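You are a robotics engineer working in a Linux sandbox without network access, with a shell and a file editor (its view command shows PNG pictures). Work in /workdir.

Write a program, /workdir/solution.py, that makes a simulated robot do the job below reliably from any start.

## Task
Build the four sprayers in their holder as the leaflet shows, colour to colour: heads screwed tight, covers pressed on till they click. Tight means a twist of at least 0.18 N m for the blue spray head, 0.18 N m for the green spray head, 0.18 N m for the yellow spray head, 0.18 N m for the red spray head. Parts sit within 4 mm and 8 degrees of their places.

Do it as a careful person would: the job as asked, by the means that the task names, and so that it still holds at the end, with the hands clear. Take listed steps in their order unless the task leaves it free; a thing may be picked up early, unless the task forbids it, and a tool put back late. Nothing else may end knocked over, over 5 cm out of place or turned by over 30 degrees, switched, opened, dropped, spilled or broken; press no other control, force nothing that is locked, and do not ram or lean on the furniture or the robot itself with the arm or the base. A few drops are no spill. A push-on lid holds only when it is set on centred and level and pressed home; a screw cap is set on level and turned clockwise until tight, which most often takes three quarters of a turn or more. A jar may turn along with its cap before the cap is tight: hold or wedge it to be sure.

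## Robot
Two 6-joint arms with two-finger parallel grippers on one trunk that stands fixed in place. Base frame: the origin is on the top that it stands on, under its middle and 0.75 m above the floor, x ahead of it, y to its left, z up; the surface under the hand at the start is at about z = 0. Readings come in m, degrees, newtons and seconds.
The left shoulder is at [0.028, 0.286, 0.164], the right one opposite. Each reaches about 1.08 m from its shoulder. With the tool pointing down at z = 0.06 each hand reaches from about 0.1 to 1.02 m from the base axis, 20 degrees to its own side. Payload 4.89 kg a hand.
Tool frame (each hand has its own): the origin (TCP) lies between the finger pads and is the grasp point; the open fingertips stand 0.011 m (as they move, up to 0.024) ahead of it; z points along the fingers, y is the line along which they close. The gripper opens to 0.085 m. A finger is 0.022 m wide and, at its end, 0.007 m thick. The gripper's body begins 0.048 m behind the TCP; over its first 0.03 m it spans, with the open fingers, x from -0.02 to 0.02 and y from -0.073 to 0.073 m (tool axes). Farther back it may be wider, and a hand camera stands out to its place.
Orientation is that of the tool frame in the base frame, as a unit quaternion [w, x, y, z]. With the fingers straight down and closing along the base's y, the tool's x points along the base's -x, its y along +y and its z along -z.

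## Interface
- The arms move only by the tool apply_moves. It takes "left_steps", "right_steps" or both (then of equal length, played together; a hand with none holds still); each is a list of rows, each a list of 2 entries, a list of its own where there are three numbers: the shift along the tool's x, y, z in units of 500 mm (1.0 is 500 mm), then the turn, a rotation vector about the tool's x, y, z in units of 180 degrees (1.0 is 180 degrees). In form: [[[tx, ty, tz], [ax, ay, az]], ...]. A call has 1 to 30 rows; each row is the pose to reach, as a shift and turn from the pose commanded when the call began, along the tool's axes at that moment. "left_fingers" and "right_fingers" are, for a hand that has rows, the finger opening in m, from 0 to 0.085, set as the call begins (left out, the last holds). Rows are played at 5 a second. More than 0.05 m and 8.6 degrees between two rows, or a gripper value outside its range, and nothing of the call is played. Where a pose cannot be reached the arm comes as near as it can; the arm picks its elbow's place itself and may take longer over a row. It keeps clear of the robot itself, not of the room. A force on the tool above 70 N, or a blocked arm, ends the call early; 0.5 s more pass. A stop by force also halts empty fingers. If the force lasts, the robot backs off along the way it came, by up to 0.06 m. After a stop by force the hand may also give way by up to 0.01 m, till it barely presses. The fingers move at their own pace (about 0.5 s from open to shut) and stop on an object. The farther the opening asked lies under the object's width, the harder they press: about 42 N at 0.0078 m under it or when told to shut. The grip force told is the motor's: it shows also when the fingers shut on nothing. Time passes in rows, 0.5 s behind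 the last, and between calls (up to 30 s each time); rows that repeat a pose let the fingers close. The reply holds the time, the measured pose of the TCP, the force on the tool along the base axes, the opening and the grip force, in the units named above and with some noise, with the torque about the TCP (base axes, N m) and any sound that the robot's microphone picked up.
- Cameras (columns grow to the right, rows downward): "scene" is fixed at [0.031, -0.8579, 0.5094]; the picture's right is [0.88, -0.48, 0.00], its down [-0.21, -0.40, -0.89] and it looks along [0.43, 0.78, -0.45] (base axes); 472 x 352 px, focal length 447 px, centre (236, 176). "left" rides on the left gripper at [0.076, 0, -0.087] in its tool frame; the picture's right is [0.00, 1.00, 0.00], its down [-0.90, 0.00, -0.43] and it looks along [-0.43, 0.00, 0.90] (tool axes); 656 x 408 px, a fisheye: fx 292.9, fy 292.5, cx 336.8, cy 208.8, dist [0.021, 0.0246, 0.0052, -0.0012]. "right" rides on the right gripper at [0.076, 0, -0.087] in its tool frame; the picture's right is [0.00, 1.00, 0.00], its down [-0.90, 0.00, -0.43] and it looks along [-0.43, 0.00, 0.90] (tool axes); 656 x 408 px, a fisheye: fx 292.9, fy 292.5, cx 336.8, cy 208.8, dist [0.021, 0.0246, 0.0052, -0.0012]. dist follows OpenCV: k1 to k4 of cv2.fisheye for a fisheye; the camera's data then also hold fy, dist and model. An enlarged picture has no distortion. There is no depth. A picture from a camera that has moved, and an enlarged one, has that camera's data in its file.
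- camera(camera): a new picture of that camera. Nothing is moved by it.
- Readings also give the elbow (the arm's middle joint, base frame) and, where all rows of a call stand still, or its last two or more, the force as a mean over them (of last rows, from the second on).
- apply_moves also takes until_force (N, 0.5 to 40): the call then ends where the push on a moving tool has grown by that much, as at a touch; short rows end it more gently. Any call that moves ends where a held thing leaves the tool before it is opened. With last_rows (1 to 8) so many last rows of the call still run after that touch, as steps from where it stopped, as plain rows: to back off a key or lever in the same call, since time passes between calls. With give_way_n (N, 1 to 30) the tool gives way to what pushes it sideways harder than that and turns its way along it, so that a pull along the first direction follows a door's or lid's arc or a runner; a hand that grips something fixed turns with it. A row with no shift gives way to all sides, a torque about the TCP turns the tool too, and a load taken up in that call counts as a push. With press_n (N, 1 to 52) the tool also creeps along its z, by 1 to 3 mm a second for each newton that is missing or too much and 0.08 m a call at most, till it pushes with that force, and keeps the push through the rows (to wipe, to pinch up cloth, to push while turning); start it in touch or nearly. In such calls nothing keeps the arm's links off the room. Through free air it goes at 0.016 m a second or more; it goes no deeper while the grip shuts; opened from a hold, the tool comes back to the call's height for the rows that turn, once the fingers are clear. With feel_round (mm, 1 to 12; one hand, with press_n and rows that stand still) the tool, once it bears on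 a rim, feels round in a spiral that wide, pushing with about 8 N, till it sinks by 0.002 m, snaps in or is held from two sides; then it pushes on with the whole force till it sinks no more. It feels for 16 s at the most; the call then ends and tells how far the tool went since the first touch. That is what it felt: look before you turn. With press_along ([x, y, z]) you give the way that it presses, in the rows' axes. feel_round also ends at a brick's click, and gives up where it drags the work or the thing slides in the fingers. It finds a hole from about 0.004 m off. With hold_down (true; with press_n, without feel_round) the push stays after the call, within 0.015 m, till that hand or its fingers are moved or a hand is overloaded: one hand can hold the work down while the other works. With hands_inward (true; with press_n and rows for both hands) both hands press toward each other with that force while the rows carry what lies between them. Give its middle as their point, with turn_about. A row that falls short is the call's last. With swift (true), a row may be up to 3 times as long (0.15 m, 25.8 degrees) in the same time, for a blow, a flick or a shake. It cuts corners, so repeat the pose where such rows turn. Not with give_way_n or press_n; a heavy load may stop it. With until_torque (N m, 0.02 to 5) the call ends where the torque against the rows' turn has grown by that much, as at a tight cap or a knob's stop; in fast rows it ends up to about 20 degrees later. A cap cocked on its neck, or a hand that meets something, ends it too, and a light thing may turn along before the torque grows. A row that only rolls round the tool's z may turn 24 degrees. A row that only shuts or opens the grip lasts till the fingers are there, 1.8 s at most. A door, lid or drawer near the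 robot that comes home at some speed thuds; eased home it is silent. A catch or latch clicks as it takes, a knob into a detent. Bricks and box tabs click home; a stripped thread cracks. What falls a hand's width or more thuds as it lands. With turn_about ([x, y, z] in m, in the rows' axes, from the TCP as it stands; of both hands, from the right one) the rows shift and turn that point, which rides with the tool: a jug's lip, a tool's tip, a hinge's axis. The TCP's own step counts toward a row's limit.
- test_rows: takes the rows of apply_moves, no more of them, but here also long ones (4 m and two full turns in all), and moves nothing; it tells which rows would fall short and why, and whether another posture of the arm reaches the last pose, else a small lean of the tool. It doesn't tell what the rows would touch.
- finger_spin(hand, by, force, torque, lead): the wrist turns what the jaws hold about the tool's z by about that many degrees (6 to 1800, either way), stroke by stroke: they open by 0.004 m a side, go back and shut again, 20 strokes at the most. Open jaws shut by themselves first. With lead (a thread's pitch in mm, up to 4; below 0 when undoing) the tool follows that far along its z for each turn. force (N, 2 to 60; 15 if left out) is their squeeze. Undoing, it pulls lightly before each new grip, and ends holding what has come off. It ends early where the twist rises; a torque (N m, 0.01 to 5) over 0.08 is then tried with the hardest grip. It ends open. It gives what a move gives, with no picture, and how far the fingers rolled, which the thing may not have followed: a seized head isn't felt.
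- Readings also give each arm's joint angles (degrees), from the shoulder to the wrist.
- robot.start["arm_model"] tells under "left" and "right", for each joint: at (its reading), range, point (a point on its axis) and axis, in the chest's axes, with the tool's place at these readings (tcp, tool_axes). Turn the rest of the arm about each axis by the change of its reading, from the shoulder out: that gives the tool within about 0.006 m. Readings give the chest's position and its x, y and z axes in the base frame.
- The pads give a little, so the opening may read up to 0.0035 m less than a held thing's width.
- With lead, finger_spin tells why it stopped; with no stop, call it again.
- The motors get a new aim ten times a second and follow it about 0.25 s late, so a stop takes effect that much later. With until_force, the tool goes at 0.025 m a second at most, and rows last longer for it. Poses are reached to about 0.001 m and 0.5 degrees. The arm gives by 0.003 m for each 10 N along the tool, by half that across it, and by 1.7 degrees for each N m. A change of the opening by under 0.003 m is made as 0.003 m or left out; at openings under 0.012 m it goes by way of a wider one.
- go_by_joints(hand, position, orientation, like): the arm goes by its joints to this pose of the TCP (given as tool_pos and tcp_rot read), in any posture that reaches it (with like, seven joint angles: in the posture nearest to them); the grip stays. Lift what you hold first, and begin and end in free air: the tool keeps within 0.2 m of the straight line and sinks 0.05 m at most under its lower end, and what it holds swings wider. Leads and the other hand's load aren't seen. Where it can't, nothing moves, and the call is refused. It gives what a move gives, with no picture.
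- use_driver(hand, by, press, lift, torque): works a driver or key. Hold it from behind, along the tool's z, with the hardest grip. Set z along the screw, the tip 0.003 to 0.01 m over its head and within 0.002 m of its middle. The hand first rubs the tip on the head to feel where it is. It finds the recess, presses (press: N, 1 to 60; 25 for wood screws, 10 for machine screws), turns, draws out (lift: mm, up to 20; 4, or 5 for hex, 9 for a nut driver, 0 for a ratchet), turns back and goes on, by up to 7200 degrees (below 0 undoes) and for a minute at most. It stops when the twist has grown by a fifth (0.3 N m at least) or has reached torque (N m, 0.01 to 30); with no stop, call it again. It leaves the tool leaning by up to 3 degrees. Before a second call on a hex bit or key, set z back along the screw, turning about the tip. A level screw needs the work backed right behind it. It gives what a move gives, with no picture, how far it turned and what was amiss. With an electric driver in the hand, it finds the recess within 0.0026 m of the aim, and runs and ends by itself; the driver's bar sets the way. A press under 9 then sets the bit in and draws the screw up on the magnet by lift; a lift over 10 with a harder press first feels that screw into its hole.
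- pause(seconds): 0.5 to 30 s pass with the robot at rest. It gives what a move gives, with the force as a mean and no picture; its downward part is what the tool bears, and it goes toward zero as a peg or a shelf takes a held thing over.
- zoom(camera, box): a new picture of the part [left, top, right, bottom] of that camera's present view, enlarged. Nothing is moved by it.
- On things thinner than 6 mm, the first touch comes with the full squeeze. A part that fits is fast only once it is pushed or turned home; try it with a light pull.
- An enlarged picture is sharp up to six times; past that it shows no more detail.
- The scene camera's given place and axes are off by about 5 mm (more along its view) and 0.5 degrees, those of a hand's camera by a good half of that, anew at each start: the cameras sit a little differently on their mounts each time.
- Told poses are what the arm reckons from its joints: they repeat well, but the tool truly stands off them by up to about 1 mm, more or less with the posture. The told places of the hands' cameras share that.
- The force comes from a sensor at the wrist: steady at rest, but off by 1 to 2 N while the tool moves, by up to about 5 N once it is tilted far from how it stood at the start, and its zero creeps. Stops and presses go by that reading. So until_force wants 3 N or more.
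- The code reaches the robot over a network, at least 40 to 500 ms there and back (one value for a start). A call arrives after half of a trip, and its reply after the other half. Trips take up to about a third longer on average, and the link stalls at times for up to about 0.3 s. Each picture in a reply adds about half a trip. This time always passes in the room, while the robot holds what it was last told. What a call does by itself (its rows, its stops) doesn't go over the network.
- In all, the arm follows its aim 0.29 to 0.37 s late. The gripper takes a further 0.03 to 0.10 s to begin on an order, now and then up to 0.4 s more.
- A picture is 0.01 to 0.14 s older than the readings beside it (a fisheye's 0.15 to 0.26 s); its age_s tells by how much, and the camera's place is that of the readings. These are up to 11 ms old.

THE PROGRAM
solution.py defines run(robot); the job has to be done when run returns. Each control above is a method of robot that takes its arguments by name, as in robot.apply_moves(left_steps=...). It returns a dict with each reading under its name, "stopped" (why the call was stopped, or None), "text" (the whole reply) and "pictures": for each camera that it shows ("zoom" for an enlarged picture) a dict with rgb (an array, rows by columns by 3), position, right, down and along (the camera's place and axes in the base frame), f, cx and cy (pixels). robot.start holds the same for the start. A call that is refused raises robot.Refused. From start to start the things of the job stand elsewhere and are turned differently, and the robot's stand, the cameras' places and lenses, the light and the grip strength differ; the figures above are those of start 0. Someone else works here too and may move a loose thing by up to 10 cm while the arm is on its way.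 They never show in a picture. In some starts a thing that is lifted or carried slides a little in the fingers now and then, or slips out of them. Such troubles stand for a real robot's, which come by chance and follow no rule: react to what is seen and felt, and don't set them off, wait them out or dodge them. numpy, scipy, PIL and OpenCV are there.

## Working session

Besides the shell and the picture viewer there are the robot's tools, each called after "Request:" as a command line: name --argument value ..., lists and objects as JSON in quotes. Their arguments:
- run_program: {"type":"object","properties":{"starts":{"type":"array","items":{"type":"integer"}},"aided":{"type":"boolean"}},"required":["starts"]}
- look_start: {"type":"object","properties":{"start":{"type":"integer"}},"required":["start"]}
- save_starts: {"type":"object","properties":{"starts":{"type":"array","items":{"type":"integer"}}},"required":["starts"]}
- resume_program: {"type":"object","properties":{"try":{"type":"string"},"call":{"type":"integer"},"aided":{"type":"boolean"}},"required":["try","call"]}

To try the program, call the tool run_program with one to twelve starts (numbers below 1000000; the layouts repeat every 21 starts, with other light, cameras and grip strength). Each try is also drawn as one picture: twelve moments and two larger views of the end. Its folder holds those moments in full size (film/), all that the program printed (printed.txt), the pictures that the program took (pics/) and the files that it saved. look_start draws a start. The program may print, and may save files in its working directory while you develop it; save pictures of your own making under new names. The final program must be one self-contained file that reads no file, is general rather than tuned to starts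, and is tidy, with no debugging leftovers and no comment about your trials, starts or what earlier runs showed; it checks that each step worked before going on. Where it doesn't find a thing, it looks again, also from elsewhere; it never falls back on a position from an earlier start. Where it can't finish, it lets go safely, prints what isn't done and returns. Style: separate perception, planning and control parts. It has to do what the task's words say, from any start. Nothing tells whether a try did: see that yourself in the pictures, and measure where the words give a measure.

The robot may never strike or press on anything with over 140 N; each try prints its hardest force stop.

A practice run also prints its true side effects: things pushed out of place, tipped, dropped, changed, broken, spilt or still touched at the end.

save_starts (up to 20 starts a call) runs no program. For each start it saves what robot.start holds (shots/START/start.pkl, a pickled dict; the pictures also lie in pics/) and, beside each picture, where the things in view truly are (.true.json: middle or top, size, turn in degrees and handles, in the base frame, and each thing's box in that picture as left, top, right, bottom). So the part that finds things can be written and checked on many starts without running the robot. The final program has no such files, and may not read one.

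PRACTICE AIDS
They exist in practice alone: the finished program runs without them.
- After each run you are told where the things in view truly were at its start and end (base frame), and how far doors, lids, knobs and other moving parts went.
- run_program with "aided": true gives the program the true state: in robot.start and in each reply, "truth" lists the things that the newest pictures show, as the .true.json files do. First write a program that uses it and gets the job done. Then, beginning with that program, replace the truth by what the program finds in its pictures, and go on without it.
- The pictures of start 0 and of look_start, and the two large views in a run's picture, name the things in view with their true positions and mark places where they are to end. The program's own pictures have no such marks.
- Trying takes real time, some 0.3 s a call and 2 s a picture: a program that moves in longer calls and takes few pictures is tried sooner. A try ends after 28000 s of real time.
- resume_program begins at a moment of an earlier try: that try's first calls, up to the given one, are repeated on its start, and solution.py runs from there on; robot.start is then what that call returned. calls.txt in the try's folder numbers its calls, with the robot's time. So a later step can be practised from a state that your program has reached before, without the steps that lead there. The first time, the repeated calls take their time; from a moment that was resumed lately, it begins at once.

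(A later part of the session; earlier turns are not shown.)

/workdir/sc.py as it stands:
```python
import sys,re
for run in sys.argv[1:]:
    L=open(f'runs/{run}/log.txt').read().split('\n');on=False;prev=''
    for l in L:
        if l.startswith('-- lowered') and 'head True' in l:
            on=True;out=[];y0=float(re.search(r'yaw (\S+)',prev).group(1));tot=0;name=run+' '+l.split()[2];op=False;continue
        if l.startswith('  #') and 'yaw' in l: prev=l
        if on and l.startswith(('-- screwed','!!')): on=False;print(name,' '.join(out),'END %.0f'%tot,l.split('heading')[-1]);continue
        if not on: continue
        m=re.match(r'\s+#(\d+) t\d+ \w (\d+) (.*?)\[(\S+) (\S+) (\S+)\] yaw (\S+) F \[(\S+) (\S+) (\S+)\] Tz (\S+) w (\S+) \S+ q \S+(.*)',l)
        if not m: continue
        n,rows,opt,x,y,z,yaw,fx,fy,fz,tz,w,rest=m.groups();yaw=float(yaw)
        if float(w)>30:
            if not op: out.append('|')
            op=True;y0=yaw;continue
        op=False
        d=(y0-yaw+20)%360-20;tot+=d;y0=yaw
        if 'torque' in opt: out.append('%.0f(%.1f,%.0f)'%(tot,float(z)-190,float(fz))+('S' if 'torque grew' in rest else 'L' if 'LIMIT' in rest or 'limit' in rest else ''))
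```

View /workdir/m.png

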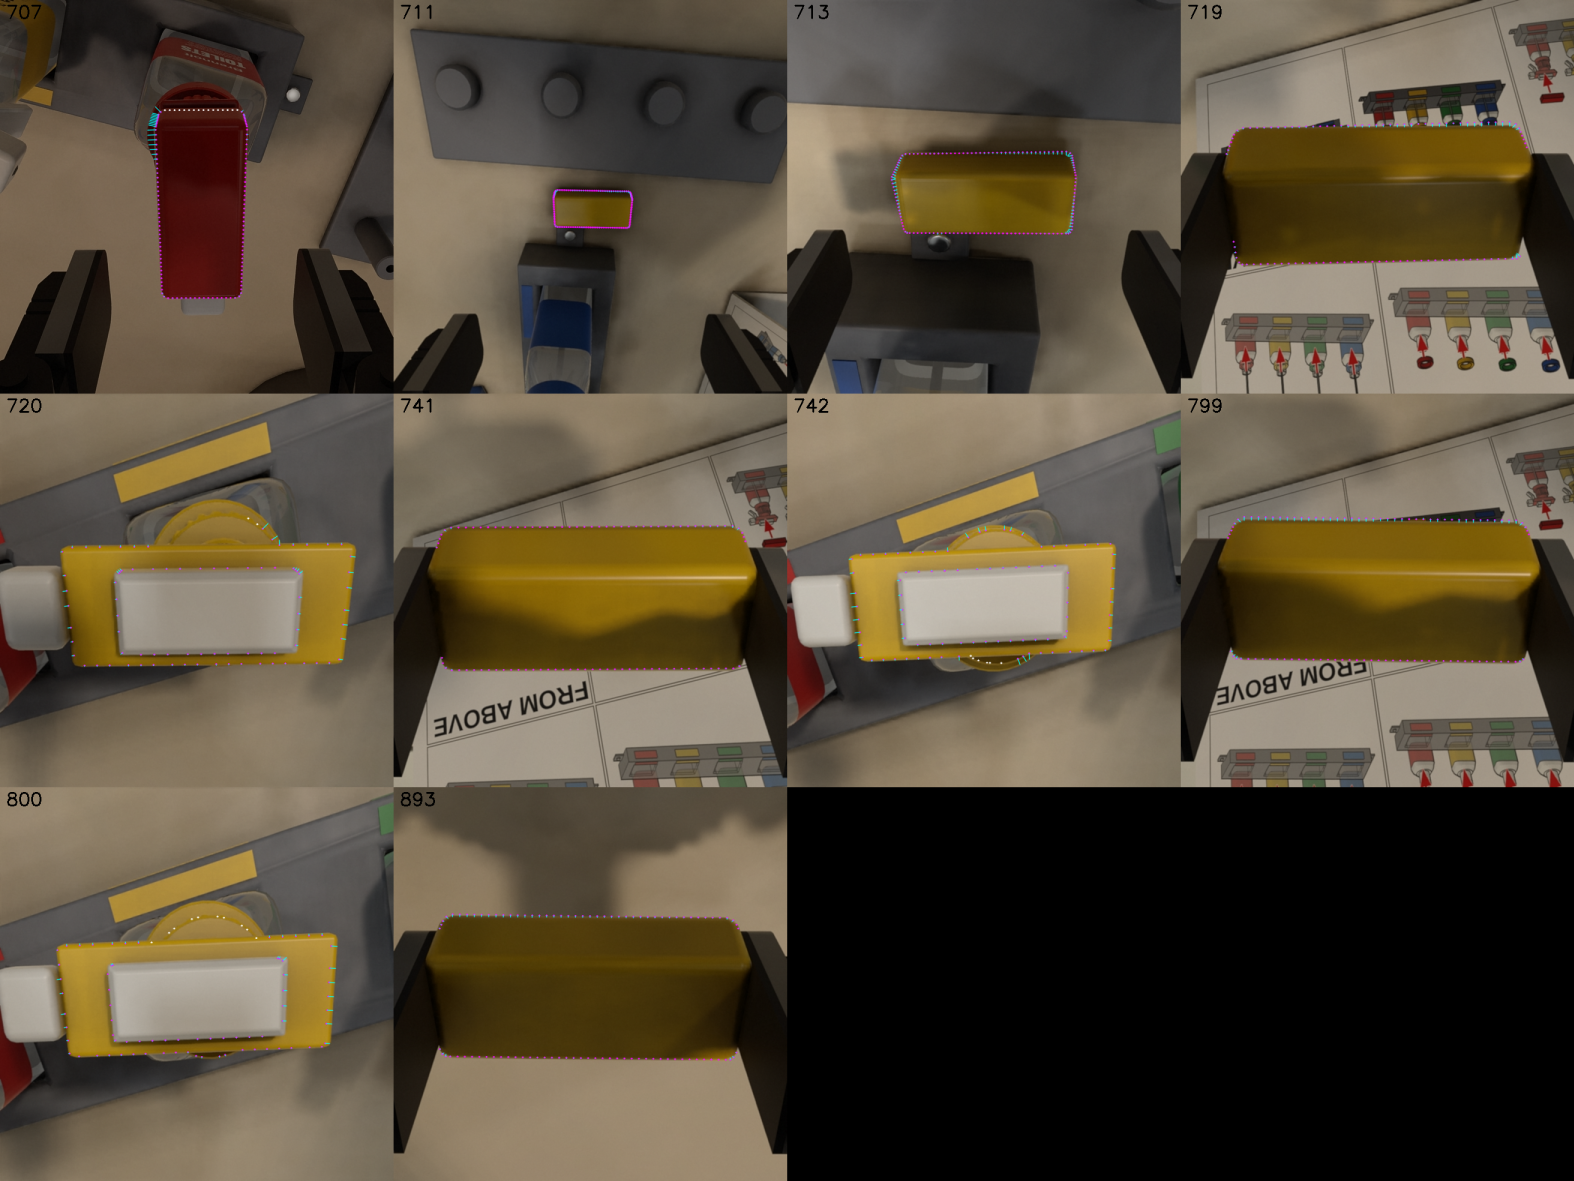

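```bash
cd /workdir && python sc.py 033_start0 033_start4 033_start8 033_start10 033_start11 033_start6 | cut -c5-330; cat exp/e40.py; cat exp/ylib.py
```

```text
start0 red 165(4.7,19) | 330(3.7,19) | 494(2.1,21) 526(2.1,19) | 691(-1.2,15) | 779(-2.0,17) 803(-2.4,16) 827(-2.8,19) 851(-3.2,18) 875(-3.5,19) | 877(-1.1,6)S 892(-1.5,8)S END 893  -165.7 Tz 0.10
start0 blue 129(5.8,15) | 294(4.9,15) | 459(3.3,16) 489(3.0,14) | 654(-0.2,12) | 780(-1.7,14) 804(-2.2,14) 828(-2.6,15) | 829(0.3,5)S 856(-3.0,21) 872(-0.7,6)S END 873  -145.3 Tz 0.09
start0 yellow 150(4.8,20) | 314(3.8,20) | 480(2.1,23) 510(1.8,19) | 548(1.6,0)L 690(-1.3,14) | 779(-2.2,19) 804(-2.7,19) 807(-0.9,6)S END 807  -79.0 Tz 0.09
start0 green 138(5.1,19) | 303(3.6,20) | 468(2.4,20) 498(1.9,22) | 662(-0.3,18) | 779(-2.2,20) 803(-2.6,18) 827(-2.8,18) 851(-3.1,18) | 852(-1.1,7)S 874(-1.5,6)S END 876  -149.4 Tz 0.10
start4 red 158(5.2,21) | 323(4.2,22) | 488(2.8,21) 518(2.7,19) | 546(2.1,0)L 698(-1.0,16) | 779(-1.8,17) 803(-2.0,17) 806(-0.2,6)S END 808  -80.3 Tz 0.03
start4 yellow 165(4.0,19) 224(3.5,19) | 388(2.4,19) | 554(1.0,23) 583(0.8,14) | 749(-2.2,15) | 780(-2.8,15) 804(-3.2,16) 828(-3.5,16) 832(-1.4,5)S END 833  -105.6 Tz 0.13
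start4 blue 165(4.8,22) 200(4.4,19) | 366(3.4,21) | 531(2.0,21) 561(1.3,15) | 725(-1.9,18) | 779(-2.3,18) 803(-2.7,17) 806(-0.9,5)S END 808  -81.3 Tz 0.09
start4 green 134(5.5,18) | 299(4.0,19) | 464(2.7,20) 494(2.6,19) | 659(-0.5,16) | 780(-2.3,17) 804(-2.7,18) 828(-3.5,19) 852(-3.9,17) | 852(-0.6,7)S 874(-1.2,7)S END 874  -147.0 Tz 0.09
start8 red 158(4.7,21) | 323(4.1,21) | 488(2.2,20) 519(1.9,20) | 683(-0.6,16) | 779(-2.1,22) 802(-2.5,17) 826(-2.8,18) 850(-3.1,17) 874(-3.5,17) | 876(-0.8,7)S 886(-1.2,5)S END 887  -160.6 Tz 0.12
start8 yellow 165(4.6,21) 224(4.2,18) | 388(3.0,19) | 554(1.4,18) 584(1.0,15) | 749(-2.0,15) | 780(-2.5,18) 804(-2.8,18) 808(-0.8,6)S END 808  -80.6 Tz 0.12
start8 blue 165(4.6,20) 202(4.2,20) | 367(3.1,20) | 532(1.8,21) 562(1.2,18) | 727(-1.9,18) | 779(-2.0,18) 803(-2.4,18) 820(-0.5,7)S END 820  -92.8 Tz -0.03
start10 red 165(5.0,20) | 329(5.5,22) | 494(4.5,21) 526(4.1,18) | 691(0.5,17) | 779(0.3,17) 803(0.1,19) 827(-0.2,20) 851(-0.6,17) 875(-1.3,20) | 877(1.2,7)S 893(0.1,8)S END 893  -166.1 Tz 0.10
start10 yellow 165(5.2,16) 227(4.9,17) | 392(3.8,17) | 557(2.3,14) 587(1.7,13) | 752(-1.2,12) | 780(-1.9,14) 804(-2.2,16) 828(-2.6,14) 833(-0.6,5)S END 834  -105.7 Tz 0.06
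start10 green 138(5.0,20) | 303(3.6,20) | 468(2.6,20) 498(2.1,18) | 663(-0.8,17) | 770(-0.4,5)S END 770  -41.9 Tz 0.27
start10 blue 165(5.0,19) 309(3.9,20) | 474(2.6,20) | 541(2.3,1)L 669(-1.1,17) | 779(-1.8,17) 803(-2.2,18) 805(-0.6,6)S END 806  -79.5 Tz 0.11
start11 red 165(4.7,18) 236(3.8,16) | 401(2.7,18) | 566(0.6,15) 596(0.4,17) | 761(-2.5,14) | 779(-2.7,16) 803(-3.0,14) 827(-3.2,15) 840(-1.2,6)S END 840  -113.3 Tz 0.07
start11 yellow 147(4.5,20) | 312(3.3,21) | 477(2.3,20) 508(1.8,18) | 673(-1.0,14) | 779(-2.8,18) 804(-3.1,18) 828(-3.6,18) 852(-3.8,17) | 859(-1.7,7)S 882(-2.1,5)S END 883  -156.2 Tz 0.12
start11 blue 125(5.1,18) | 290(3.9,20) | 454(2.8,16) 485(2.5,16) | 649(-0.2,15) | 778(-2.2,16) 802(-2.9,16) 807(-0.8,4)S END 807  -80.8 Tz 0.08
start11 green 133(5.3,19) | 298(4.1,18) | 463(2.4,20) 494(2.1,19) | 658(-0.6,16) | 779(-2.3,16) 803(-2.8,15) 827(-3.2,18) 851(-3.6,15) | 851(-0.6,7)S 872(-1.4,7)S END 873  -146.9 Tz 0.14
start6 yellow 165(4.8,19) 227(4.4,18) | 391(2.9,16) | 556(1.5,13) 586(0.9,17) | 751(-1.8,12) | 754(0.1,4)S 779(-2.3,20) 803(-2.8,20) 826(-3.0,20) 833(-0.9,6)S END 833  -105.9 Tz 0.10
start6 green 138(4.5,19) | 303(3.4,21) | 468(1.8,22) 498(1.5,22) | 663(-1.1,21) | 779(-2.7,19) 803(-3.0,16) 827(-3.5,19) 851(-3.8,18) | 853(-1.5,8)S 861(-2.0,9)S END 862  -134.7 Tz 0.08
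start6 red 165(5.4,17) 232(4.9,15) | 396(3.2,16) | 561(1.9,18) 591(1.2,15) | 756(-1.1,16) | 758(0.1,5)S 778(-2.1,19) 802(-2.4,19) 812(-0.6,5)S END 812  -85.4 Tz 0.08
def run(robot):
    s=SX(robot,'right',(0.3449,-0.1826))
    def curve():
        out=[]
        for pre in (0.7,3,7.5,7.5):
            s.go([s.lev(pre)]*2) if pre>1 else s.go([shift(z=0.196+0.001-min(s.tot*3.5e-3/360,0.0055)-s.C[2,3])@s.C]*2)
            out.append('%.1f:%4.1f'%(s.g('tool_pos')[2]*1000,s.g('force')[2]))
        s.P('      curve',' '.join(out))
    curve()
    while s.tot<930:
        if s.room()<20:
            s.go([shift(z=0.197-min(s.tot*3.5e-3/360,0.0055)-s.C[2,3])@s.C]*2);s.regrip();curve()
        a=min(s.room(),60 if s.tot<470 else 10 if s.tot<640 else 30)
        s.wind(a,4,7.5,'w',until_torque=0.3)
        if abs(s.g('ft_torque')[2])>0.5: break
        if s.tot>470 and int(s.tot/10)%3==0 or s.tot<470 or s.tot>640: curve()
        s.n=getattr(s,'n',0)+1
        if s.n>48: break
class SX(XP):
    def __init__(s,robot,side,ax):
        XP.__init__(s,robot,side);s.ax=shift(*ax);s.tot=0.0;s.y=s.yaw()
    def rot(s,a,p): return s.ax@turn(Z,-a)@inverse(s.ax)@p
    def lev(s,pre): return shift(z=s.pose()[2,3]-pre*MM-s.C[2,3])@s.C
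    def note(s,tag,r=None,count=True,exp=0):
        d=(s.y-s.yaw()-exp+180)%360-180+exp;s.y=s.yaw()
        if count: s.tot+=d
        s.P('%-10s %6.1f z %.1f Fz %4.1f Tz %5.2f w %.1f'%(tag,s.tot,s.g('tool_pos')[2]*1000,s.g('force')[2],s.g('ft_torque')[2],s.g('gripper_width')*1000),((r or {}).get('stopped') or '')[:60],(r or {}).get('heard',''))
    def wind(s,a,step,pre,tag,still=0,first=0,**kw):
        b=s.C if pre is None else s.lev(pre);n=max(int(np.ceil(abs(a)/step-1e-6)),1)
        rows=[b]*first+[shift(z=-t*6*MM/630)@s.rot(t,b) for t in np.linspace(0,a,n+1)[1:]]
        s.note(tag,s.go(rows+rows[-1:]*still,**kw),exp=a)
    def regrip(s):
        low=s.lev(0);s.go([low]);s.go([low],0.044);high=shift(z=0.036)@low
        s.go([high]+[s.rot(-a,high) for a in np.linspace(0,90,13)]);s.go([s.rot(-a,high) for a in np.linspace(90,180,13)])
        s.line(s.rot(-180,low),0.0045);s.go([s.C],0.0);s.note('regrip',count=False)
    def room(s): return 168-s.g('joint angles')[6]*(1 if s.side=='right' else -1)
```

```bash
cd /workdir && cat runs/034_start4/x.txt | cut -c1-150 | head -90
```

```text
      curve 196.8:-0.1 196.7: 7.1 196.4:19.9 196.4:20.2
w            59.8 z 196.0 Fz 19.6 Tz  0.02 w 24.8  
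      curve 196.2:-0.6 196.0: 5.8 195.9:18.9 195.9:19.0
w           119.6 z 195.5 Fz 20.9 Tz  0.04 w 24.8  
      curve 195.9:-0.1 195.7: 7.0 195.5:16.6 195.5:20.2
w           158.1 z 195.2 Fz 20.4 Tz  0.02 w 24.8  
      curve 195.9: 0.2 195.7: 7.0 195.2:16.0 195.2:19.8
regrip      158.1 z 195.4 Fz  0.9 Tz  0.02 w 24.8  
      curve 195.4: 1.0 195.3: 6.7 195.1:20.9 195.1:19.2
w           217.9 z 194.7 Fz 20.8 Tz  0.03 w 24.8  
      curve 195.0: 0.4 194.9: 6.9 194.6:20.5 194.6:20.5
w           277.7 z 194.4 Fz 20.1 Tz  0.03 w 24.8  
      curve 194.7: 2.3 194.5: 6.8 194.4:19.8 194.4:20.0
w           338.0 z 194.1 Fz 20.8 Tz  0.02 w 24.8  
      curve 194.3: 2.6 194.3: 7.8 194.2:18.2 194.2:18.0
regrip      338.0 z 194.5 Fz  0.7 Tz  0.04 w 24.8  
      curve 194.4: 2.5 194.4: 7.8 194.2:18.9 194.2:18.0
w           397.8 z 193.7 Fz 21.9 Tz  0.02 w 24.8  
      curve 193.9: 1.9 193.9: 6.8 193.6:18.9 193.6:20.5
w           457.4 z 193.1 Fz 20.3 Tz  0.03 w 24.8  
      curve 193.4: 2.2 193.3: 6.8 193.1:19.5 193.5:20.0
w           517.4 z 192.9 Fz 20.6 Tz  0.02 w 24.8  
      curve 193.1: 2.5 193.1: 7.5 192.7:20.6 192.7:20.6
regrip      517.4 z 192.6 Fz  0.5 Tz  0.01 w 24.8  
      curve 192.5: 2.6 192.4: 7.9 192.2:22.2 192.2:20.4
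w           527.2 z 192.2 Fz 20.4 Tz  0.04 w 24.8  
w           537.3 z 192.2 Fz 15.2 Tz  0.03 w 24.8  
w           547.0 z 191.8 Fz 18.5 Tz  0.05 w 24.8  
      curve 192.3: 1.0 192.3: 6.3 192.1:14.1 191.8:17.5
w           557.2 z 191.5 Fz 18.7 Tz  0.05 w 24.8  
w           567.1 z 191.3 Fz 23.3 Tz  0.05 w 24.8  
w           577.0 z 191.0 Fz 19.7 Tz  0.03 w 24.8  
      curve 191.8: 0.2 191.5: 6.7 191.3:16.1 191.3:19.1
w           587.0 z 191.1 Fz 21.5 Tz  0.03 w 24.8  
w           597.2 z 190.9 Fz 19.8 Tz  0.04 w 24.8  
w           607.3 z 190.8 Fz 17.4 Tz  0.02 w 24.8  
      curve 191.5: 0.1 191.0: 5.8 191.0:14.9 191.0:19.2
w           617.2 z 190.8 Fz 20.0 Tz  0.05 w 24.8  
w           627.2 z 190.6 Fz 20.6 Tz  0.03 w 24.8  
w           637.3 z 190.5 Fz 19.2 Tz  0.04 w 24.8  
      curve 191.5: 0.9 190.7: 4.6 190.4:19.3 190.4:18.4
w           647.2 z 190.3 Fz 20.2 Tz  0.04 w 24.8  
      curve 191.7: 0.6 190.5: 4.6 190.4:17.4 190.5:20.3
w           677.3 z 190.0 Fz 16.6 Tz  0.05 w 24.8  
      curve 192.1:-0.2 190.2: 4.4 189.7:18.6 189.7:17.9
w           697.4 z 189.4 Fz 20.1 Tz  0.02 w 24.8  
      curve 191.2: 1.1 190.3: 4.8 189.6:19.1 189.7:17.9
regrip      697.4 z 191.5 Fz  0.6 Tz  0.01 w 24.8  
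      curve 191.5:-0.1 190.0: 4.6 189.0:19.3 189.0:19.8
w           727.2 z 188.5 Fz 17.7 Tz  0.04 w 24.8  
      curve 191.1: 0.4 189.9: 4.0 188.7:15.9 188.7:20.4
w           757.1 z 188.4 Fz 19.2 Tz  0.05 w 24.8  
      curve 191.3:-0.4 189.9: 4.6 188.2:16.7 188.2:22.4
w           787.4 z 187.8 Fz 19.4 Tz  0.04 w 24.8  
      curve 191.3: 0.2 190.1: 4.2 188.0:14.5 187.9:20.5
w           806.2 z 189.7 Fz  7.6 Tz  0.01 w 24.8 stopped in row 8 (right hand): the torque grew by the amount 
      curve 190.8: 3.1 188.7: 8.9 187.7:21.2 187.6:24.5
w           808.0 z 189.2 Fz  4.9 Tz -0.01 w 25.2 stopped in row 3 (right hand): the torque grew by the amount 
      curve 190.5: 2.9 188.6: 9.0 187.7:23.3 187.7:22.6
w           808.8 z 189.5 Fz  5.6 Tz  0.01 w 25.2 stopped in row 3 (right hand): the torque grew by the amount 
      curve 190.5: 3.0 188.6: 8.8 187.7:22.3 187.7:24.2
w           809.0 z 189.3 Fz  5.4 Tz  0.04 w 25.7 stopped in row 2 (right hand): the torque grew by the amount 
      curve 190.3: 2.9 188.7: 8.9 187.4:21.3 187.3:24.2
w           808.9 z 189.1 Fz  6.5 Tz  0.03 w 25.7 stopped in row 2 (right hand): the torque grew by the amount 
      curve 190.4: 2.7 188.4: 8.2 187.5:21.1 187.5:26.3
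w           809.0 z 189.2 Fz  4.9 Tz  0.05 w 25.7 stopped in row 2 (right hand): the torque grew by the amount 
      curve 190.1: 2.7 188.4: 8.8 187.2:21.0 187.2:26.1
w           808.8 z 189.2 Fz  5.8 Tz  0.07 w 25.7 stopped in row 2 (right hand): the torque grew by the amount 
      curve 190.3: 3.0 188.3: 9.1 187.5:23.6 187.5:24.2
w           809.0 z 189.2 Fz  6.8 Tz  0.06 w 25.7 stopped in row 2 (right hand): the torque grew by the amount 
      curve 190.1: 2.9 188.1: 7.6 187.4:24.0 187.4:24.3
w           808.9 z 189.1 Fz  5.4 Tz  0.05 w 25.7 stopped in row 2 (right hand): the torque grew by the amount 
      curve 190.0: 2.7 188.2: 8.7 187.0:20.9 187.0:27.9
w           808.9 z 189.2 Fz  4.7 Tz  0.07 w 25.7 stopped in row 2 (right hand): the torque grew by the amount 
      curve 190.0: 3.2 188.1: 9.2 187.2:22.0 187.2:25.7
w           808.7 z 189.0 Fz  5.2 Tz  0.04 w 25.7 stopped in row 2 (right hand): the torque grew by the amount 
      curve 190.3: 2.7 188.2: 8.4 187.1:19.7 187.1:24.2
w           808.7 z 188.9 Fz  6.7 Tz  0.01 w 25.7 stopped in row 2 (right hand): the torque grew by the amount 
      curve 190.1: 2.4 188.2: 8.6 187.2:21.5 187.2:26.6
w           808.6 z 189.0 Fz  6.2 Tz  0.04 w 25.7 stopped in row 2 (right hand): the torque grew by the amount 
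      curve 189.8: 2.8 188.1: 8.7 187.1:22.3 187.1:24.3
w           808.6 z 188.6 Fz  7.2 Tz  0.02 w 25.7 stopped in row 2 (right hand): the torque grew by the amount 
      curve 190.2: 1.3 188.2: 7.5 187.0:21.2 187.0:20.5
w           808.6 z 188.9 Fz  5.6 Tz  0.01 w 25.7 stopped in row 2 (right hand): the torque grew by the amount 
      curve 190.3: 2.1 188.1: 8.7 186.9:21.7 186.9:23.1
w           809.2 z 188.7 Fz  6.4 Tz  0.00 w 26.0 stopped in row 2 (right hand): the torque grew by the amount 
      curve 190.3: 1.2 187.9:10.9 186.8:22.8 186.8:23.9
w           809.3 z 189.0 Fz  5.2 Tz  0.00 w 26.0 stopped in row 2 (right hand): the torque grew by the amount 
      curve 189.7: 2.9 187.8: 8.5 186.6:22.8 186.6:27.6
w           809.8 z 188.8 Fz  5.5 Tz  0.06 w 26.0 stopped in row 3 (right hand): the torque grew by the amount 
```

```bash
cd /workdir && for r in 022_start9 023_start9 024_start9 025_start9 027_start9 028_start9 029_start9 030_start9 031_start13 032_start4; do echo "#### $r $(wc -l < runs/$r/x.txt 2>/dev/null)"; awk '/^def run/{c++} {a[NR]=$0; if(/^def run/) s=NR} END{for(i=s;i<=NR;i++) print a[i]}' runs/$r/solution.py | head -24 | cut -c1-170; done
```

```text
#### 022_start9 83
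def run(robot):
    st=robot.start;print(list(st))
    R=dict(st);out=open('x.txt','w')
    def P(*a): print(*a,file=out,flush=True)
    f=lambda v,k=1000,d=1:'['+' '.join('%6.*f'%(d,x*k) for x in np.ravel(v))+']'
    def pose():
        p=shift(*R['right_tool_pos']);p[:3,:3]=Rotation.from_quat(np.roll(R['right_tcp_rot'],-1)).as_matrix();return p
    C=[pose()]
    def go(poses,ref='m',**kw):
        back=inverse(pose() if ref=='m' else C[0]);rows=[]
        for p in poses:
            s=back@p;rows.append([(s[:3,3]/0.5).tolist(),(rotation_vector(s)/180).tolist()])
        r=robot.apply_moves(right_steps=rows,**kw);R.update(r);C[0]=C[0]@s
        if r['stopped']: C[0]=pose()
        return r
    def err(t): 
        p=pose();return f(p[:3,3]-t[:3,3])+f(rotation_vector(p@inverse(t)),1,2)
    def tr():
        r=robot.zoom(camera='right',box=[200,100,470,400]);return {t['name']:t for t in r['truth']}
    T=tr()
    for k,t in T.items():
        if 'blue' in k or 'tube' in k: P(t)
    home=pointing_down(0.344,0.096,0.26,180)
    go(straight(pose(),home,0.03));P('home',err(home),'C',err(C[0]))
#### 023_start9 39
def run(robot):
    x=XP(robot,'right')
    at=lambda dx,dy,z:pointing_down(0.345+dx*MM,0.096+dy*MM,z*MM,180)
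    x.line(at(0,0,250));x.line(at(0,0,216),0.01,4);x.say('idle')
    F0=x.g('mean force');T0=x.g('ft_torque');x.pause();T0=(T0+x.g('ft_torque'))/2
    for dx,dy in [(0,0),(3,0),(-3,0),(0,3),(0,-3),(2,0),(-2,0),(0,2),(0,-2),(1,0),(-1,0),(0,1),(0,-1),(1,1),(-1,-1),(1,-1),(-1,1),(0,0),(4.5,0),(0,4.5),(0.5,0),(-0.5,0),(
        up=shift(z=0.216-x.C[2,3])@x.C
        x.go([up,up,at(dx,dy,216),at(dx,dy,215)]+[at(dx,dy,z) for z in (213,211.5,210,208.5,207,207,207,207,207)])
        F=x.g('mean force')-F0;T=x.g('ft_torque')-T0
        arm=np.array([0,0,-0.057]);T2=T-np.cross(arm,F*[1,1,0])
        x.P('peck',dx,dy,f(x.g('tool_pos')-[0.345,0.096,0]),'F',f(F,1),'T',f(T,1,2),'contact',f([-T2[1]/F[2],T2[0]/F[2]]) if F[2]>2 else '')
        if F[2]<2.5:
            x.go([at(dx,dy,z) for z in (205.5,204,202.5,201,201,201,201)]);x.P('     deeper',f(x.g('tool_pos')-[0.345,0.096,0]),'F',f(x.g('mean force')-F0,1))
        if dy==4.5 or (dx,dy)==(0,0):
            x.P([(t['name'],t['centre'],t['tilt'],t['yaw']) for t in x.truth() if t['centre'][1]>0.08 and t['centre'][1]<0.11])
#### 024_start9 62
def run(robot):
    x=XP(robot,'right')
    at=lambda z,yaw=180:pointing_down(0.345,0.096,z*MM,yaw)
    def tr(): x.P([(t['name'][:16],t['centre'],t['tilt'],t['yaw']) for t in x.truth() if 0.07<t['centre'][1]<0.12])
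    x.line(at(250));x.line(at(216),0.01,4);x.say('idle')
    x.line(at(201),0.002,2);x.say('in')
    for z in 199,198,197,196: x.line(at(z),0.002,2);x.say('z%d'%z)
    z0=196;lead=6/630
    def wind(a,b,off):
        angs=np.linspace(a,b,int((b-a)/8)+2)[1:]
        for k in range(0,len(angs),15):
            r=x.go([at(z0-lead*t,180-t+off) for t in angs[k:k+15]],until_torque=0.3);x.say('wind %.0f'%angs[k:k+15][-1],r)
    def regrip(t,off):
        x.go([x.C],0.044);z=z0-lead*t
        x.go([at(z+40,180-t+off)]*2+[at(z+40,180-t+off+a) for a in np.linspace(0,90,12)[1:]])
        x.go([at(z+40,180-t+off+a) for a in np.linspace(90,180,12)[1:]])
        x.line(at(z+1.5,180-t+off+180),0.01);x.go([x.C],0);x.say('regripped')
    wind(0,295,0);tr();regrip(295,0);wind(295,475,180);regrip(475,180);wind(475,610,360);tr()
    for t in [613,616,619,622,624,626,628,629,630,631,632,633,634,635,636,637,638,639,640]:
        r=x.go([at(z0-lead*t,180-t+360)]*2);x.say('t %.1f'%t,r)
        if t in (626,632): tr()
        if x.g('ft_torque')[2]>0.7: break
    tr()
    for b in 1,2,3,4,5,6:
#### 025_start9 27
def run(robot):
    x=XP(robot,'left')
    def tr(): x.P([(t['name'][:16],t['centre'],t['tilt'],t['yaw']) for t in x.truth() if -0.27<t['centre'][1]<-0.15 and t['centre'][2]>0.05])
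    tr()
    # tool pose at which the cover went on in the earlier try
    q=x.pose()[:3,:3]
    base=np.eye(4);base[:3,:3]=(turn(Z,56-x.yaw())@x.pose())[:3,:3];base[:3,3]=0.339,-0.243,0
    u=unit(base[:3,0]*[1,1,0]);v=base[:3,1]
    at=lambda a,b,z,yaw=0:shift(*(a*u+b*v)*MM+z*MM*Z)@base@turn(base[2,:3],yaw)
    x.line(at(0,0,262));x.line(at(0,0,226),0.01,3);x.say('idle')
    for a,b,yaw in [(0,0,0),(0,1,0),(0,-1,0),(0,2,0),(0,-2,0),(0,3.5,0),(0,-3.5,0),(1,0,0),(-1,0,0),(2,0,0),(-2,0,0),(3.5,0,0),(-3.5,0,0),(0,0,2),(0,0,-2),(0,0,4),(0,0,-4
        x.go([shift(z=0.226-x.C[2,3])@x.C,at(a,b,226,yaw),at(a,b,224,yaw),at(a,b,224,yaw)])
        r=x.go([at(a,b,z,yaw) for z in np.arange(222.5,205,-1.5)],until_force=4);x.say('peck %s %s %s'%(a,b,yaw))
    tr()
    z0=x.C[2,3]*1000
    r=x.go([at(0,0,z) for z in np.arange(z0-1,z0-24,-1)],until_force=28);x.say('push',r)
    x.pause();x.say('pause');tr()
    r=x.go([x.C],0.046);x.say('open',r)
    r=x.line(shift(z=0.03)@x.C);x.say('up30',r);tr()
#### 027_start9 138
def run(robot):
    x=XP(robot,'left');x.say('start')
    ax=shift(0.3443,-0.2354,0)
    def rot(a,p): return ax@turn(Z,-a)@inverse(ax)@p
    def step(a,pre,tag,**kw):
        p=shift(z=x.pose()[2,3]-pre*MM-x.C[2,3])@rot(a,x.C);r=x.go([p],**kw);x.say(tag,r)
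    for k in range(6): step(0.8,0,'no preload')
    for k in range(6): step(0.8,1.7,'preload')
    for k in range(6): step(0.8,0,'no preload')
    for k in range(6): step(0.8,-0.7,'pull')
    for k in range(6): step(0.8,1.7,'preload')
    x.pause(10);x.say('paused')
    for k in range(4): step(0.8,1.7,'preload')
    for k in range(12): step(2,1.7,'preload 2')
    for k in range(90):
        step(0.8,1.7,'fine')
        if x.g('ft_torque')[2]>1.2: break
#### 028_start9 122
def run(robot):
    x=SX(robot,'left',(0.3443,-0.2354,0));x.note('start')
    x.wind(0,1,3,'press',still=2)
    for k in range(7): x.wind(30,8,None,'turn')
    x.regrip()
    for k in range(5): x.wind(0.8,1,0,'no press')
    for k in range(4): x.wind(0.8,1,3,'press 3')
    for k in range(6): x.wind(28,8,3,'turn')
    x.regrip()
    x.wind(0,1,3,'press',still=2)
    for k in range(3): x.wind(0.8,1,None,'fine')
    for k in range(6): x.wind(28,8,3,'turn')
    x.regrip()
    x.wind(0,1,3,'press',still=2)
    for k in range(3): x.wind(0.8,1,None,'fine')
    for k in range(70):
        x.wind(3,3,3,'end')
        if x.g('ft_torque')[2]>1.6 or x.room()<5 or x.R.get('heard'): break
    for k in range(12): x.wind(-2,3,3,'back')
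#### 029_start9 32
def run(robot):
    x=SX(robot,'left',(0.3443,-0.2354,0));x.tot=697.7;x.note('start')
    def tr():
        t=x.truth();x.P([(a['name'],np.round(a['centre'],4).tolist(),a['yaw']) for a in t if abs(a['centre'][1]+0.235)<0.02 and abs(a['centre'][0]-0.345)<0.02])
    tr()
    for k in range(3): x.wind(0.8,1,0,'3mm')
    for k in range(2): x.wind(0,1,-3,'0mm')
    for k in range(3): x.wind(0.5,1,-3,'0mm')
    tr()
    for k in range(2): x.wind(0,1,5,'8mm')
    for k in range(8): x.wind(1,1,5,'8mm')
    tr()
    for k in range(6): x.wind(3,3,5,'8mm')
    tr()
    x.wind(0,1,-3,'0mm');x.go([x.C],0.044);x.note('open');x.line(shift(z=0.04)@x.C);tr()
#### 030_start9 91
def run(robot):
    x=SX(robot,'left',(0.3443,-0.2354,0));x.tot=697.7;x.note('start')
    def tr():
        t=x.truth();x.P([(a['name'],np.round(a['centre'],4).tolist(),a['yaw']) for a in t if abs(a['centre'][1]+0.235)<0.02 and abs(a['centre'][0]-0.345)<0.02])
    x.wind(0,1,-3,'0mm');x.C=x.pose()
    x.regrip();tr()
    def check():
        x.regrip() if x.room()<20 else None
        x.wind(0,1,0,'0mm');x.go([x.lev(0)],0.044);x.note('open');x.pause(3);x.note('pause',x.R);tr();x.go([x.C],0.0)
        for k in range(4): x.wind(0.5,1,0.5,'check')
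        x.wind(-1.5,1,0.5,'relax')
    check()
    for pre in 6,9,12,15,18:
        x.wind(0,1,pre,'press',still=1)
        for k in range(12):
            if x.room()<12: x.regrip();x.wind(0,1,pre,'press',still=1)
            x.wind(8,8,pre,'%dmm'%pre)
            if x.g('ft_torque')[2]>0.35: break
        check()
    for k in range(6): x.wind(-1,1,0.5,'undo')
    x.wind(4,1,0.5,'relax')
    x.line(shift(z=0.012)@x.lev(0),0.003);x.note('lift');tr();x.line(shift(z=-0.012)@x.C,0.003)
    x.go([x.C],0.044);x.note('open');x.line(shift(z=0.04)@x.C);tr()
#### 031_start13 
def run(robot):
    link=Link(robot);arm=Arm(link,SIDE);head=Thing(HEAD,'x')
    head.pose=shift(*AX)@turn(Z,0)@shift(z=0.1395);arm.load=head;arm.grip=Grip(inverse(head.pose)@arm.pose,0.024,0)
    s=Screwing(arm,0.044)
    try: s.run()
    except Trouble as t: print(t)
    print('turned',s.turned)
    arm.load=None;arm.set_fingers(0.044);arm.line(shift(z=0.05)@arm.aim)
#### 032_start4 
def run(robot):
    link=Link(robot);arm=Arm(link,SIDE);head=Thing(HEAD,'x')
    head.pose=shift(*AX)@turn(Z,0)@shift(z=0.1395);arm.load=head;arm.grip=Grip(inverse(head.pose)@arm.pose,0.024,0)
    s=Screwing(arm,0.044)
    try: s.run()
    except Trouble as t: print(t)
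    print('turned',s.turned)
    arm.load=None;arm.set_fingers(0.044);arm.line(shift(z=0.05)@arm.aim)bash: runs/031_start13/x.txt: No such file or directory
bash: runs/032_start4/x.txt: No such file or directory
```

```bash
cd /workdir && cut -c1-150 runs/024_start9/x.txt | sed 's/  */ /g' | head -62; echo; cut -c1-210 runs/030_start9/x.txt | sed 's/  */ /g'
```

```text
idle [ 344.8 95.9 216.2] yaw -179.9 F [ -0.6 1.2 1.2] T [ -0.16 -0.07 0.02] w 24.8 
in [ 345.0 95.6 200.8] yaw -179.9 F [ -0.2 1.4 1.1] T [ -0.22 -0.02 0.00] w 24.8 
z199 [ 344.8 95.5 199.8] yaw -179.9 F [ 0.0 1.3 0.8] T [ -0.19 0.02 0.01] w 24.8 
z198 [ 345.0 95.6 198.8] yaw -179.9 F [ -0.3 1.1 0.7] T [ -0.18 -0.03 0.03] w 24.8 
z197 [ 344.8 95.5 197.8] yaw -179.9 F [ -0.7 0.9 1.0] T [ -0.17 0.06 0.02] w 24.8 
z196 [ 344.8 95.6 197.8] yaw -179.9 F [ -0.9 0.8 3.3] T [ -0.17 0.03 0.02] w 24.8 
wind 120 [ 345.6 95.6 196.7] yaw 60.5 F [ -1.1 0.3 5.7] T [ -0.18 -0.01 0.04] w 24.8 
wind 239 [ 345.5 94.9 195.8] yaw -59.2 F [ -1.7 -0.7 6.0] T [ -0.31 -0.07 0.02] w 24.8 
wind 295 [ 345.0 95.3 195.3] yaw -115.0 F [ -1.5 0.1 6.0] T [ -0.43 0.20 0.03] w 24.8 
[('blue label bottl', [0.345, 0.096, 0.079], 0, 89.0), ('blue neck ring', [0.347, 0.096, 0.127], 0, 162.0), ('dip tube', [0.345, 0.096, 0.091], 0, -18
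regripped [ 345.4 95.5 195.4] yaw 65.0 F [ -0.5 1.1 2.0] T [ -0.18 -0.06 0.00] w 24.8 
wind 412 [ 345.6 94.9 194.4] yaw -52.2 F [ -1.2 -0.5 6.2] T [ -0.39 0.01 0.05] w 24.8 
wind 475 [ 345.1 95.3 193.9] yaw -115.1 F [ -1.9 -1.5 5.0] T [ -0.41 0.12 0.03] w 24.8 
regripped [ 345.2 95.6 193.9] yaw 65.0 F [ -1.2 1.1 0.8] T [ -0.17 -0.15 0.02] w 24.8 
wind 594 [ 345.7 95.6 192.4] yaw -54.3 F [ -0.5 -0.7 5.1] T [ -0.32 0.04 0.05] w 24.8 
wind 610 [ 345.7 95.5 192.2] yaw -70.0 F [ -1.0 -1.0 4.8] T [ -0.31 -0.01 0.05] w 24.8 
[('blue label bottl', [0.345, 0.095, 0.078], 0, 88.0), ('blue neck ring', [0.346, 0.096, 0.127], 0, 160.0), ('dip tube', [0.346, 0.096, 0.09], 0, -19.
t 613.0 [ 345.7 95.7 192.1] yaw -73.0 F [ -1.0 -2.1 4.8] T [ -0.38 -0.05 0.06] w 24.8 
t 616.0 [ 345.3 95.9 192.2] yaw -76.2 F [ -1.0 -0.9 3.6] T [ -0.24 -0.04 0.07] w 24.8 
t 619.0 [ 345.4 95.4 192.0] yaw -78.8 F [ -0.9 -0.9 5.3] T [ -0.34 0.00 0.05] w 24.8 
t 622.0 [ 345.5 95.6 192.0] yaw -82.0 F [ -0.9 -0.9 5.6] T [ -0.33 0.00 0.07] w 24.8 
t 624.0 [ 345.5 95.8 192.1] yaw -84.0 F [ -0.5 -1.6 4.9] T [ -0.47 0.00 0.10] w 24.8 
t 626.0 [ 345.6 95.0 191.8] yaw -86.0 F [ -1.0 -0.7 5.2] T [ -0.36 -0.06 0.05] w 24.8 
[('blue label bottl', [0.345, 0.096, 0.078], 0, 88.0), ('blue neck ring', [0.346, 0.096, 0.127], 0, 160.0), ('dip tube', [0.346, 0.096, 0.09], 0, -21.
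t 628.0 [ 345.4 95.8 192.2] yaw -87.9 F [ -1.3 -0.1 4.4] T [ -0.30 -0.06 0.11] w 24.8 
t 629.0 [ 345.5 95.4 192.0] yaw -88.9 F [ -0.9 -0.3 5.2] T [ -0.40 -0.01 0.07] w 24.8 
t 630.0 [ 345.9 94.8 191.9] yaw -89.8 F [ -0.4 0.1 3.7] T [ -0.43 -0.01 0.08] w 24.8 
t 631.0 [ 345.6 95.8 192.1] yaw -90.6 F [ -0.7 0.4 3.2] T [ -0.42 0.01 0.17] w 24.8 
t 632.0 [ 345.7 95.4 191.9] yaw -92.1 F [ -0.6 -0.1 5.2] T [ -0.42 0.01 0.09] w 24.8 
[('blue label bottl', [0.345, 0.095, 0.078], 0, 88.0), ('blue neck ring', [0.346, 0.096, 0.127], 0, 160.0), ('dip tube', [0.346, 0.095, 0.09], 0, -23.
t 633.0 [ 345.6 95.8 192.0] yaw -93.0 F [ -1.0 -1.0 5.5] T [ -0.32 -0.01 0.07] w 24.8 
t 634.0 [ 345.6 95.6 192.0] yaw -93.9 F [ -0.9 0.3 3.2] T [ -0.17 -0.02 0.12] w 24.8 
t 635.0 [ 345.5 95.6 192.1] yaw -94.6 F [ -0.9 0.7 3.5] T [ -0.21 -0.01 0.20] w 24.8 
t 636.0 [ 345.4 95.8 192.1] yaw -95.8 F [ -1.1 -0.4 3.4] T [ -0.30 -0.04 0.22] w 24.8 
t 637.0 [ 345.4 95.5 191.9] yaw -96.6 F [ -0.7 -0.6 6.1] T [ -0.36 0.01 0.15] w 24.8 
t 638.0 [ 345.3 95.6 192.0] yaw -97.7 F [ -0.8 -0.7 4.0] T [ -0.32 -0.05 0.21] w 24.8 
t 639.0 [ 345.3 95.5 192.0] yaw -98.4 F [ -0.8 0.6 3.8] T [ -0.18 -0.03 0.22] w 24.8 
t 640.0 [ 345.2 95.5 192.0] yaw -99.7 F [ -0.7 0.7 3.6] T [ -0.20 -0.03 0.30] w 24.8 
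[('blue label bottl', [0.345, 0.095, 0.079], 0, 88.0), ('blue neck ring', [0.346, 0.096, 0.127], 0, 160.0), ('dip tube', [0.346, 0.095, 0.09], 0, -26.
back 1.0 [ 345.4 96.1 191.9] yaw -99.1 F [ -0.8 -0.2 5.4] T [ -0.14 -0.06 0.01] w 24.8 
back 2.0 [ 345.6 95.4 191.8] yaw -98.2 F [ 0.0 0.1 5.0] T [ -0.29 -0.08 0.01] w 24.8 
back 3.0 [ 345.7 96.0 192.0] yaw -97.3 F [ 0.4 -0.4 4.7] T [ -0.24 0.08 -0.04] w 24.8 
back 4.0 [ 345.6 95.9 192.0] yaw -96.3 F [ -0.4 0.4 4.4] T [ -0.20 0.11 -0.06] w 24.8 
back 5.0 [ 345.5 95.8 192.1] yaw -95.3 F [ -0.7 0.4 3.4] T [ -0.17 0.03 -0.07] w 24.8 
back 6.0 [ 345.5 95.7 191.9] yaw -94.5 F [ -0.4 0.7 5.7] T [ -0.24 0.11 -0.07] w 24.8 
[('blue label bottl', [0.345, 0.096, 0.078], 0, 92.0), ('blue neck ring', [0.346, 0.096, 0.127], 0, 160.0), ('dip tube', [0.346, 0.096, 0.09], 0, -21.
again 4.0 [ 345.4 95.9 192.0] yaw -96.3 F [ -0.2 1.1 4.0] T [ -0.24 0.07 0.01] w 24.8 
again 2.0 [ 345.4 95.8 192.1] yaw -97.9 F [ -0.7 0.7 4.2] T [ -0.31 -0.08 0.07] w 24.8 
again 1.0 [ 345.5 95.7 191.8] yaw -98.9 F [ -0.4 0.9 5.7] T [ -0.30 0.03 0.09] w 24.8 
again 0.0 [ 345.4 95.7 191.9] yaw -99.7 F [ -0.8 1.5 4.0] T [ -0.33 -0.01 0.15] w 24.8 
press [ 345.7 96.0 191.2] yaw -98.3 F [ -0.8 -1.4 23.8] T [ -0.20 -0.07 -0.01] w 24.8 
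_grasp_force: 42.0
right_joint angles: [48.0, 14.7, 0.0, 96.6, 111.6, 90.4, 146.3]
right_elbow: [0.127, -0.3349, 0.5749]
right joints allow a turn about the tool's z of: [30.0, -320.0]
chest position: [0.0, 0.0001, 0.1641]
chest axes: [[1.0, 0.0, 0.0003], [0.0, 1.0, 0.0001], [-0.0003, -0.0001, 1.0]]
still [ 345.8 96.0 191.1] yaw -98.2 F [ -0.2 -1.0 22.9] T [ -0.18 -0.06 0.02] w 24.8 
open [ 345.7 95.9 191.5] yaw -98.3 F [ -0.1 1.5 0.7] T [ -0.23 0.01 0.00] w 44.0 
up30 [ 345.3 95.7 212.1] yaw -98.3 F [ 0.2 0.9 0.5] T [ -0.14 0.03 0.01] w 44.0 
pause [ 345.3 95.8 211.8] yaw -98.3 F [ 0.3 0.6 0.4] T [ -0.10 0.05 0.00] w 44.0 
[('blue label bottl', [0.346, 0.095, 0.079], 0, 89.0), ('blue neck ring', [0.346, 0.096, 0.128], 0, 160.0), ('dip tube', [0.346, 0.095, 0.091], 0, -24

start 697.7 z 190.1 Fz 5.8 Tz 0.40 w 24.8 
0mm 698.2 z 191.0 Fz 2.3 Tz 0.23 w 24.8 
regrip 698.2 z 190.5 Fz 1.9 Tz 0.04 w 24.8 
[('dip tube', [0.345, -0.235, 0.091], -94.0), ('red label bottle', [0.345, -0.235, 0.079], -92.0), ('red neck ring', [0.344, -0.235, 0.127], 45.0)]
0mm 698.2 z 190.0 Fz 1.1 Tz 0.05 w 24.8 
open 698.2 z 188.8 Fz -0.4 Tz 0.04 w 44.0 
pause 698.2 z 188.9 Fz -0.2 Tz 0.03 w 44.0 
[('dip tube', [0.345, -0.235, 0.091], -94.0), ('red label bottle', [0.345, -0.235, 0.079], -92.0), ('red neck ring', [0.345, -0.235, 0.128], 45.0)]
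check 698.2 z 188.3 Fz 2.6 Tz 0.22 w 24.8 
check 698.4 z 188.1 Fz 4.1 Tz 0.48 w 24.8 
check 698.8 z 187.9 Fz 4.1 Tz 0.66 w 24.8 
check 699.1 z 187.8 Fz 4.1 Tz 0.72 w 24.8 
relax 698.8 z 187.5 Fz 4.2 Tz 0.12 w 24.8 
press 698.9 z 186.8 Fz 13.1 Tz 0.06 w 24.8 
6mm 706.7 z 186.6 Fz 13.1 Tz 0.09 w 24.8 
6mm 714.8 z 186.5 Fz 14.9 Tz 0.07 w 24.8 
6mm 722.8 z 186.4 Fz 17.0 Tz 0.07 w 24.8 
6mm 730.6 z 186.3 Fz 16.4 Tz 0.08 w 24.8 
6mm 738.8 z 186.1 Fz 15.1 Tz 0.08 w 24.8 
6mm 746.6 z 186.0 Fz 16.4 Tz 0.06 w 24.8 
6mm 754.7 z 185.9 Fz 13.7 Tz 0.07 w 24.8 
6mm 762.8 z 185.8 Fz 13.9 Tz 0.09 w 24.8 
6mm 770.6 z 185.6 Fz 14.7 Tz 0.08 w 24.8 
6mm 778.7 z 185.6 Fz 14.0 Tz 0.09 w 24.8 
6mm 786.7 z 185.5 Fz 12.8 Tz 0.08 w 24.8 
6mm 794.5 z 185.3 Fz 16.7 Tz 0.06 w 24.8 
0mm 794.6 z 186.8 Fz 5.0 Tz 0.05 w 24.8 
open 794.6 z 185.4 Fz 0.0 Tz 0.01 w 43.6 
pause 794.6 z 185.6 Fz -0.2 Tz 0.02 w 43.6 
[('dip tube', [0.345, -0.235, 0.091], -97.0), ('red label bottle', [0.345, -0.235, 0.079], -92.0), ('red neck ring', [0.345, -0.235, 0.128], 45.0)]
check 794.8 z 184.9 Fz 1.8 Tz 0.28 w 24.8 
check 795.0 z 184.9 Fz 2.7 Tz 0.49 w 24.8 
check 795.0 z 184.7 Fz 3.0 Tz 0.54 w 24.8 
check 795.4 z 184.7 Fz 3.0 Tz 0.66 w 24.8 
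relax 795.2 z 184.5 Fz 4.4 Tz 0.18 w 24.8 
press 795.4 z 181.6 Fz 15.9 Tz 0.06 w 24.8 
9mm 803.4 z 181.4 Fz 22.0 Tz 0.08 w 24.8 
9mm 810.0 z 181.3 Fz 20.9 Tz 0.66 w 25.2 
0mm 810.2 z 183.4 Fz 6.6 Tz 0.70 w 25.2 
open 811.2 z 182.2 Fz -0.8 Tz 0.03 w 44.0 
pause 811.2 z 182.3 Fz -1.0 Tz 0.04 w 44.0 
[('dip tube', [0.345, -0.235, 0.091], -97.0), ('red label bottle', [0.345, -0.235, 0.079], -92.0), ('red neck ring', [0.345, -0.235, 0.128], 44.0)]
check 811.3 z 181.4 Fz 0.7 Tz 0.30 w 25.6 
check 811.4 z 181.4 Fz 4.1 Tz 0.53 w 25.6 
check 811.7 z 181.1 Fz 4.5 Tz 0.79 w 25.6 
check 811.7 z 180.9 Fz 4.3 Tz 0.76 w 25.6 
relax 811.5 z 180.8 Fz 5.2 Tz 0.36 w 25.6 
press 811.4 z 178.2 Fz 25.3 Tz 0.34 w 25.6 
12mm 817.3 z 176.8 Fz 24.2 Tz 1.31 w 28.0 
0mm 817.5 z 178.3 Fz 7.2 Tz 1.22 w 28.0 
open 820.0 z 176.8 Fz -0.1 Tz 0.03 w 44.8 
pause 820.0 z 176.8 Fz -0.3 Tz 0.03 w 44.8 
[('dip tube', [0.345, -0.235, 0.091], -97.0), ('red label bottle', [0.345, -0.235, 0.079], -92.0), ('red neck ring', [0.345, -0.235, 0.128], 44.0)]
check 820.0 z 175.8 Fz 1.7 Tz 0.03 w 34.8 
check 820.7 z 175.3 Fz 3.7 Tz 0.05 w 34.8 
check 821.1 z 175.1 Fz 4.3 Tz 0.11 w 34.8 
check 821.2 z 175.0 Fz 4.6 Tz 0.23 w 34.8 
relax 820.6 z 174.9 Fz 4.1 Tz -0.02 w 34.8 
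press 820.2 z 171.8 Fz 26.3 Tz 0.07 w 34.8 
15mm 827.3 z 171.1 Fz 31.6 Tz 0.61 w 34.8 
0mm 827.6 z 173.1 Fz 6.4 Tz 0.44 w 34.8 
open 828.6 z 171.9 Fz -0.9 Tz 0.04 w 43.6 
pause 828.6 z 172.0 Fz -0.9 Tz 0.04 w 43.6 
[('dip tube', [0.345, -0.235, 0.091], -97.0), ('red label bottle', [0.345, -0.235, 0.079], -91.0), ('red neck ring', [0.346, -0.235, 0.128], 44.0)]
check 828.6 z 170.9 Fz 2.2 Tz 0.03 w 34.8 
check 829.0 z 170.6 Fz 3.3 Tz 0.27 w 34.8 
check 829.1 z 170.5 Fz 4.7 Tz 0.48 w 34.8 
check 829.2 z 170.4 Fz 4.9 Tz 0.57 w 34.8 
relax 829.0 z 170.3 Fz 3.5 Tz 0.09 w 34.8 
press 829.0 z 167.8 Fz 34.2 Tz 0.11 w 34.8 
18mm 833.9 z 165.3 Fz 34.0 Tz 1.61 w 37.2 
0mm 834.4 z 166.7 Fz 6.1 Tz 1.42 w 37.6 
open 836.8 z 165.4 Fz -0.5 Tz 0.01 w 43.6 
pause 836.8 z 165.4 Fz -0.3 Tz 0.01 w 43.6 
[('dip tube', [0.345, -0.235, 0.091], -97.0), ('red label bottle', [0.345, -0.235, 0.079], -92.0), ('red neck ring', [0.346, -0.235, 0.128], 44.0)]
check 835.8 z 165.0 Fz 3.7 Tz 0.84 w 38.4 
check 836.0 z 164.6 Fz 4.9 Tz 1.06 w 38.4 
check 836.2 z 164.4 Fz 4.4 Tz 1.35 w 38.4 
check 836.3 z 164.2 Fz 4.8 Tz 1.42 w 38.4 
relax 835.9 z 164.0 Fz 4.8 Tz 0.83 w 38.4 
undo 835.3 z 163.8 Fz 4.9 Tz 0.62 w 38.0 
undo 834.4 z 163.7 Fz 5.3 Tz 0.56 w 37.2 
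undo 833.6 z 163.5 Fz 5.2 Tz 0.49 w 36.8 
undo 832.7 z 163.6 Fz 5.4 Tz 0.47 w 36.0 
undo 832.2 z 163.5 Fz 4.7 Tz 0.29 w 35.6 
undo 831.7 z 163.3 Fz 5.2 Tz 0.02 w 35.6 
relax 832.8 z 163.3 Fz 5.9 Tz 1.41 w 35.6 
lift 833.2 z 165.7 Fz -18.1 Tz 1.25 w 36.0 
[('dip tube', [0.345, -0.235, 0.092], -98.0), ('red label bottle', [0.345, -0.235, 0.08], -93.0), ('red neck ring', [0.346, -0.236, 0.128], 43.0)]
open 833.1 z 166.2 Fz -0.7 Tz 0.03 w 44.4 
[('dip tube', [0.345, -0.235, 0.091], -97.0), ('red label bottle', [0.345, -0.235, 0.079], -92.0), ('red neck ring', [0.346, -0.236, 0.128], 44.0)]
```

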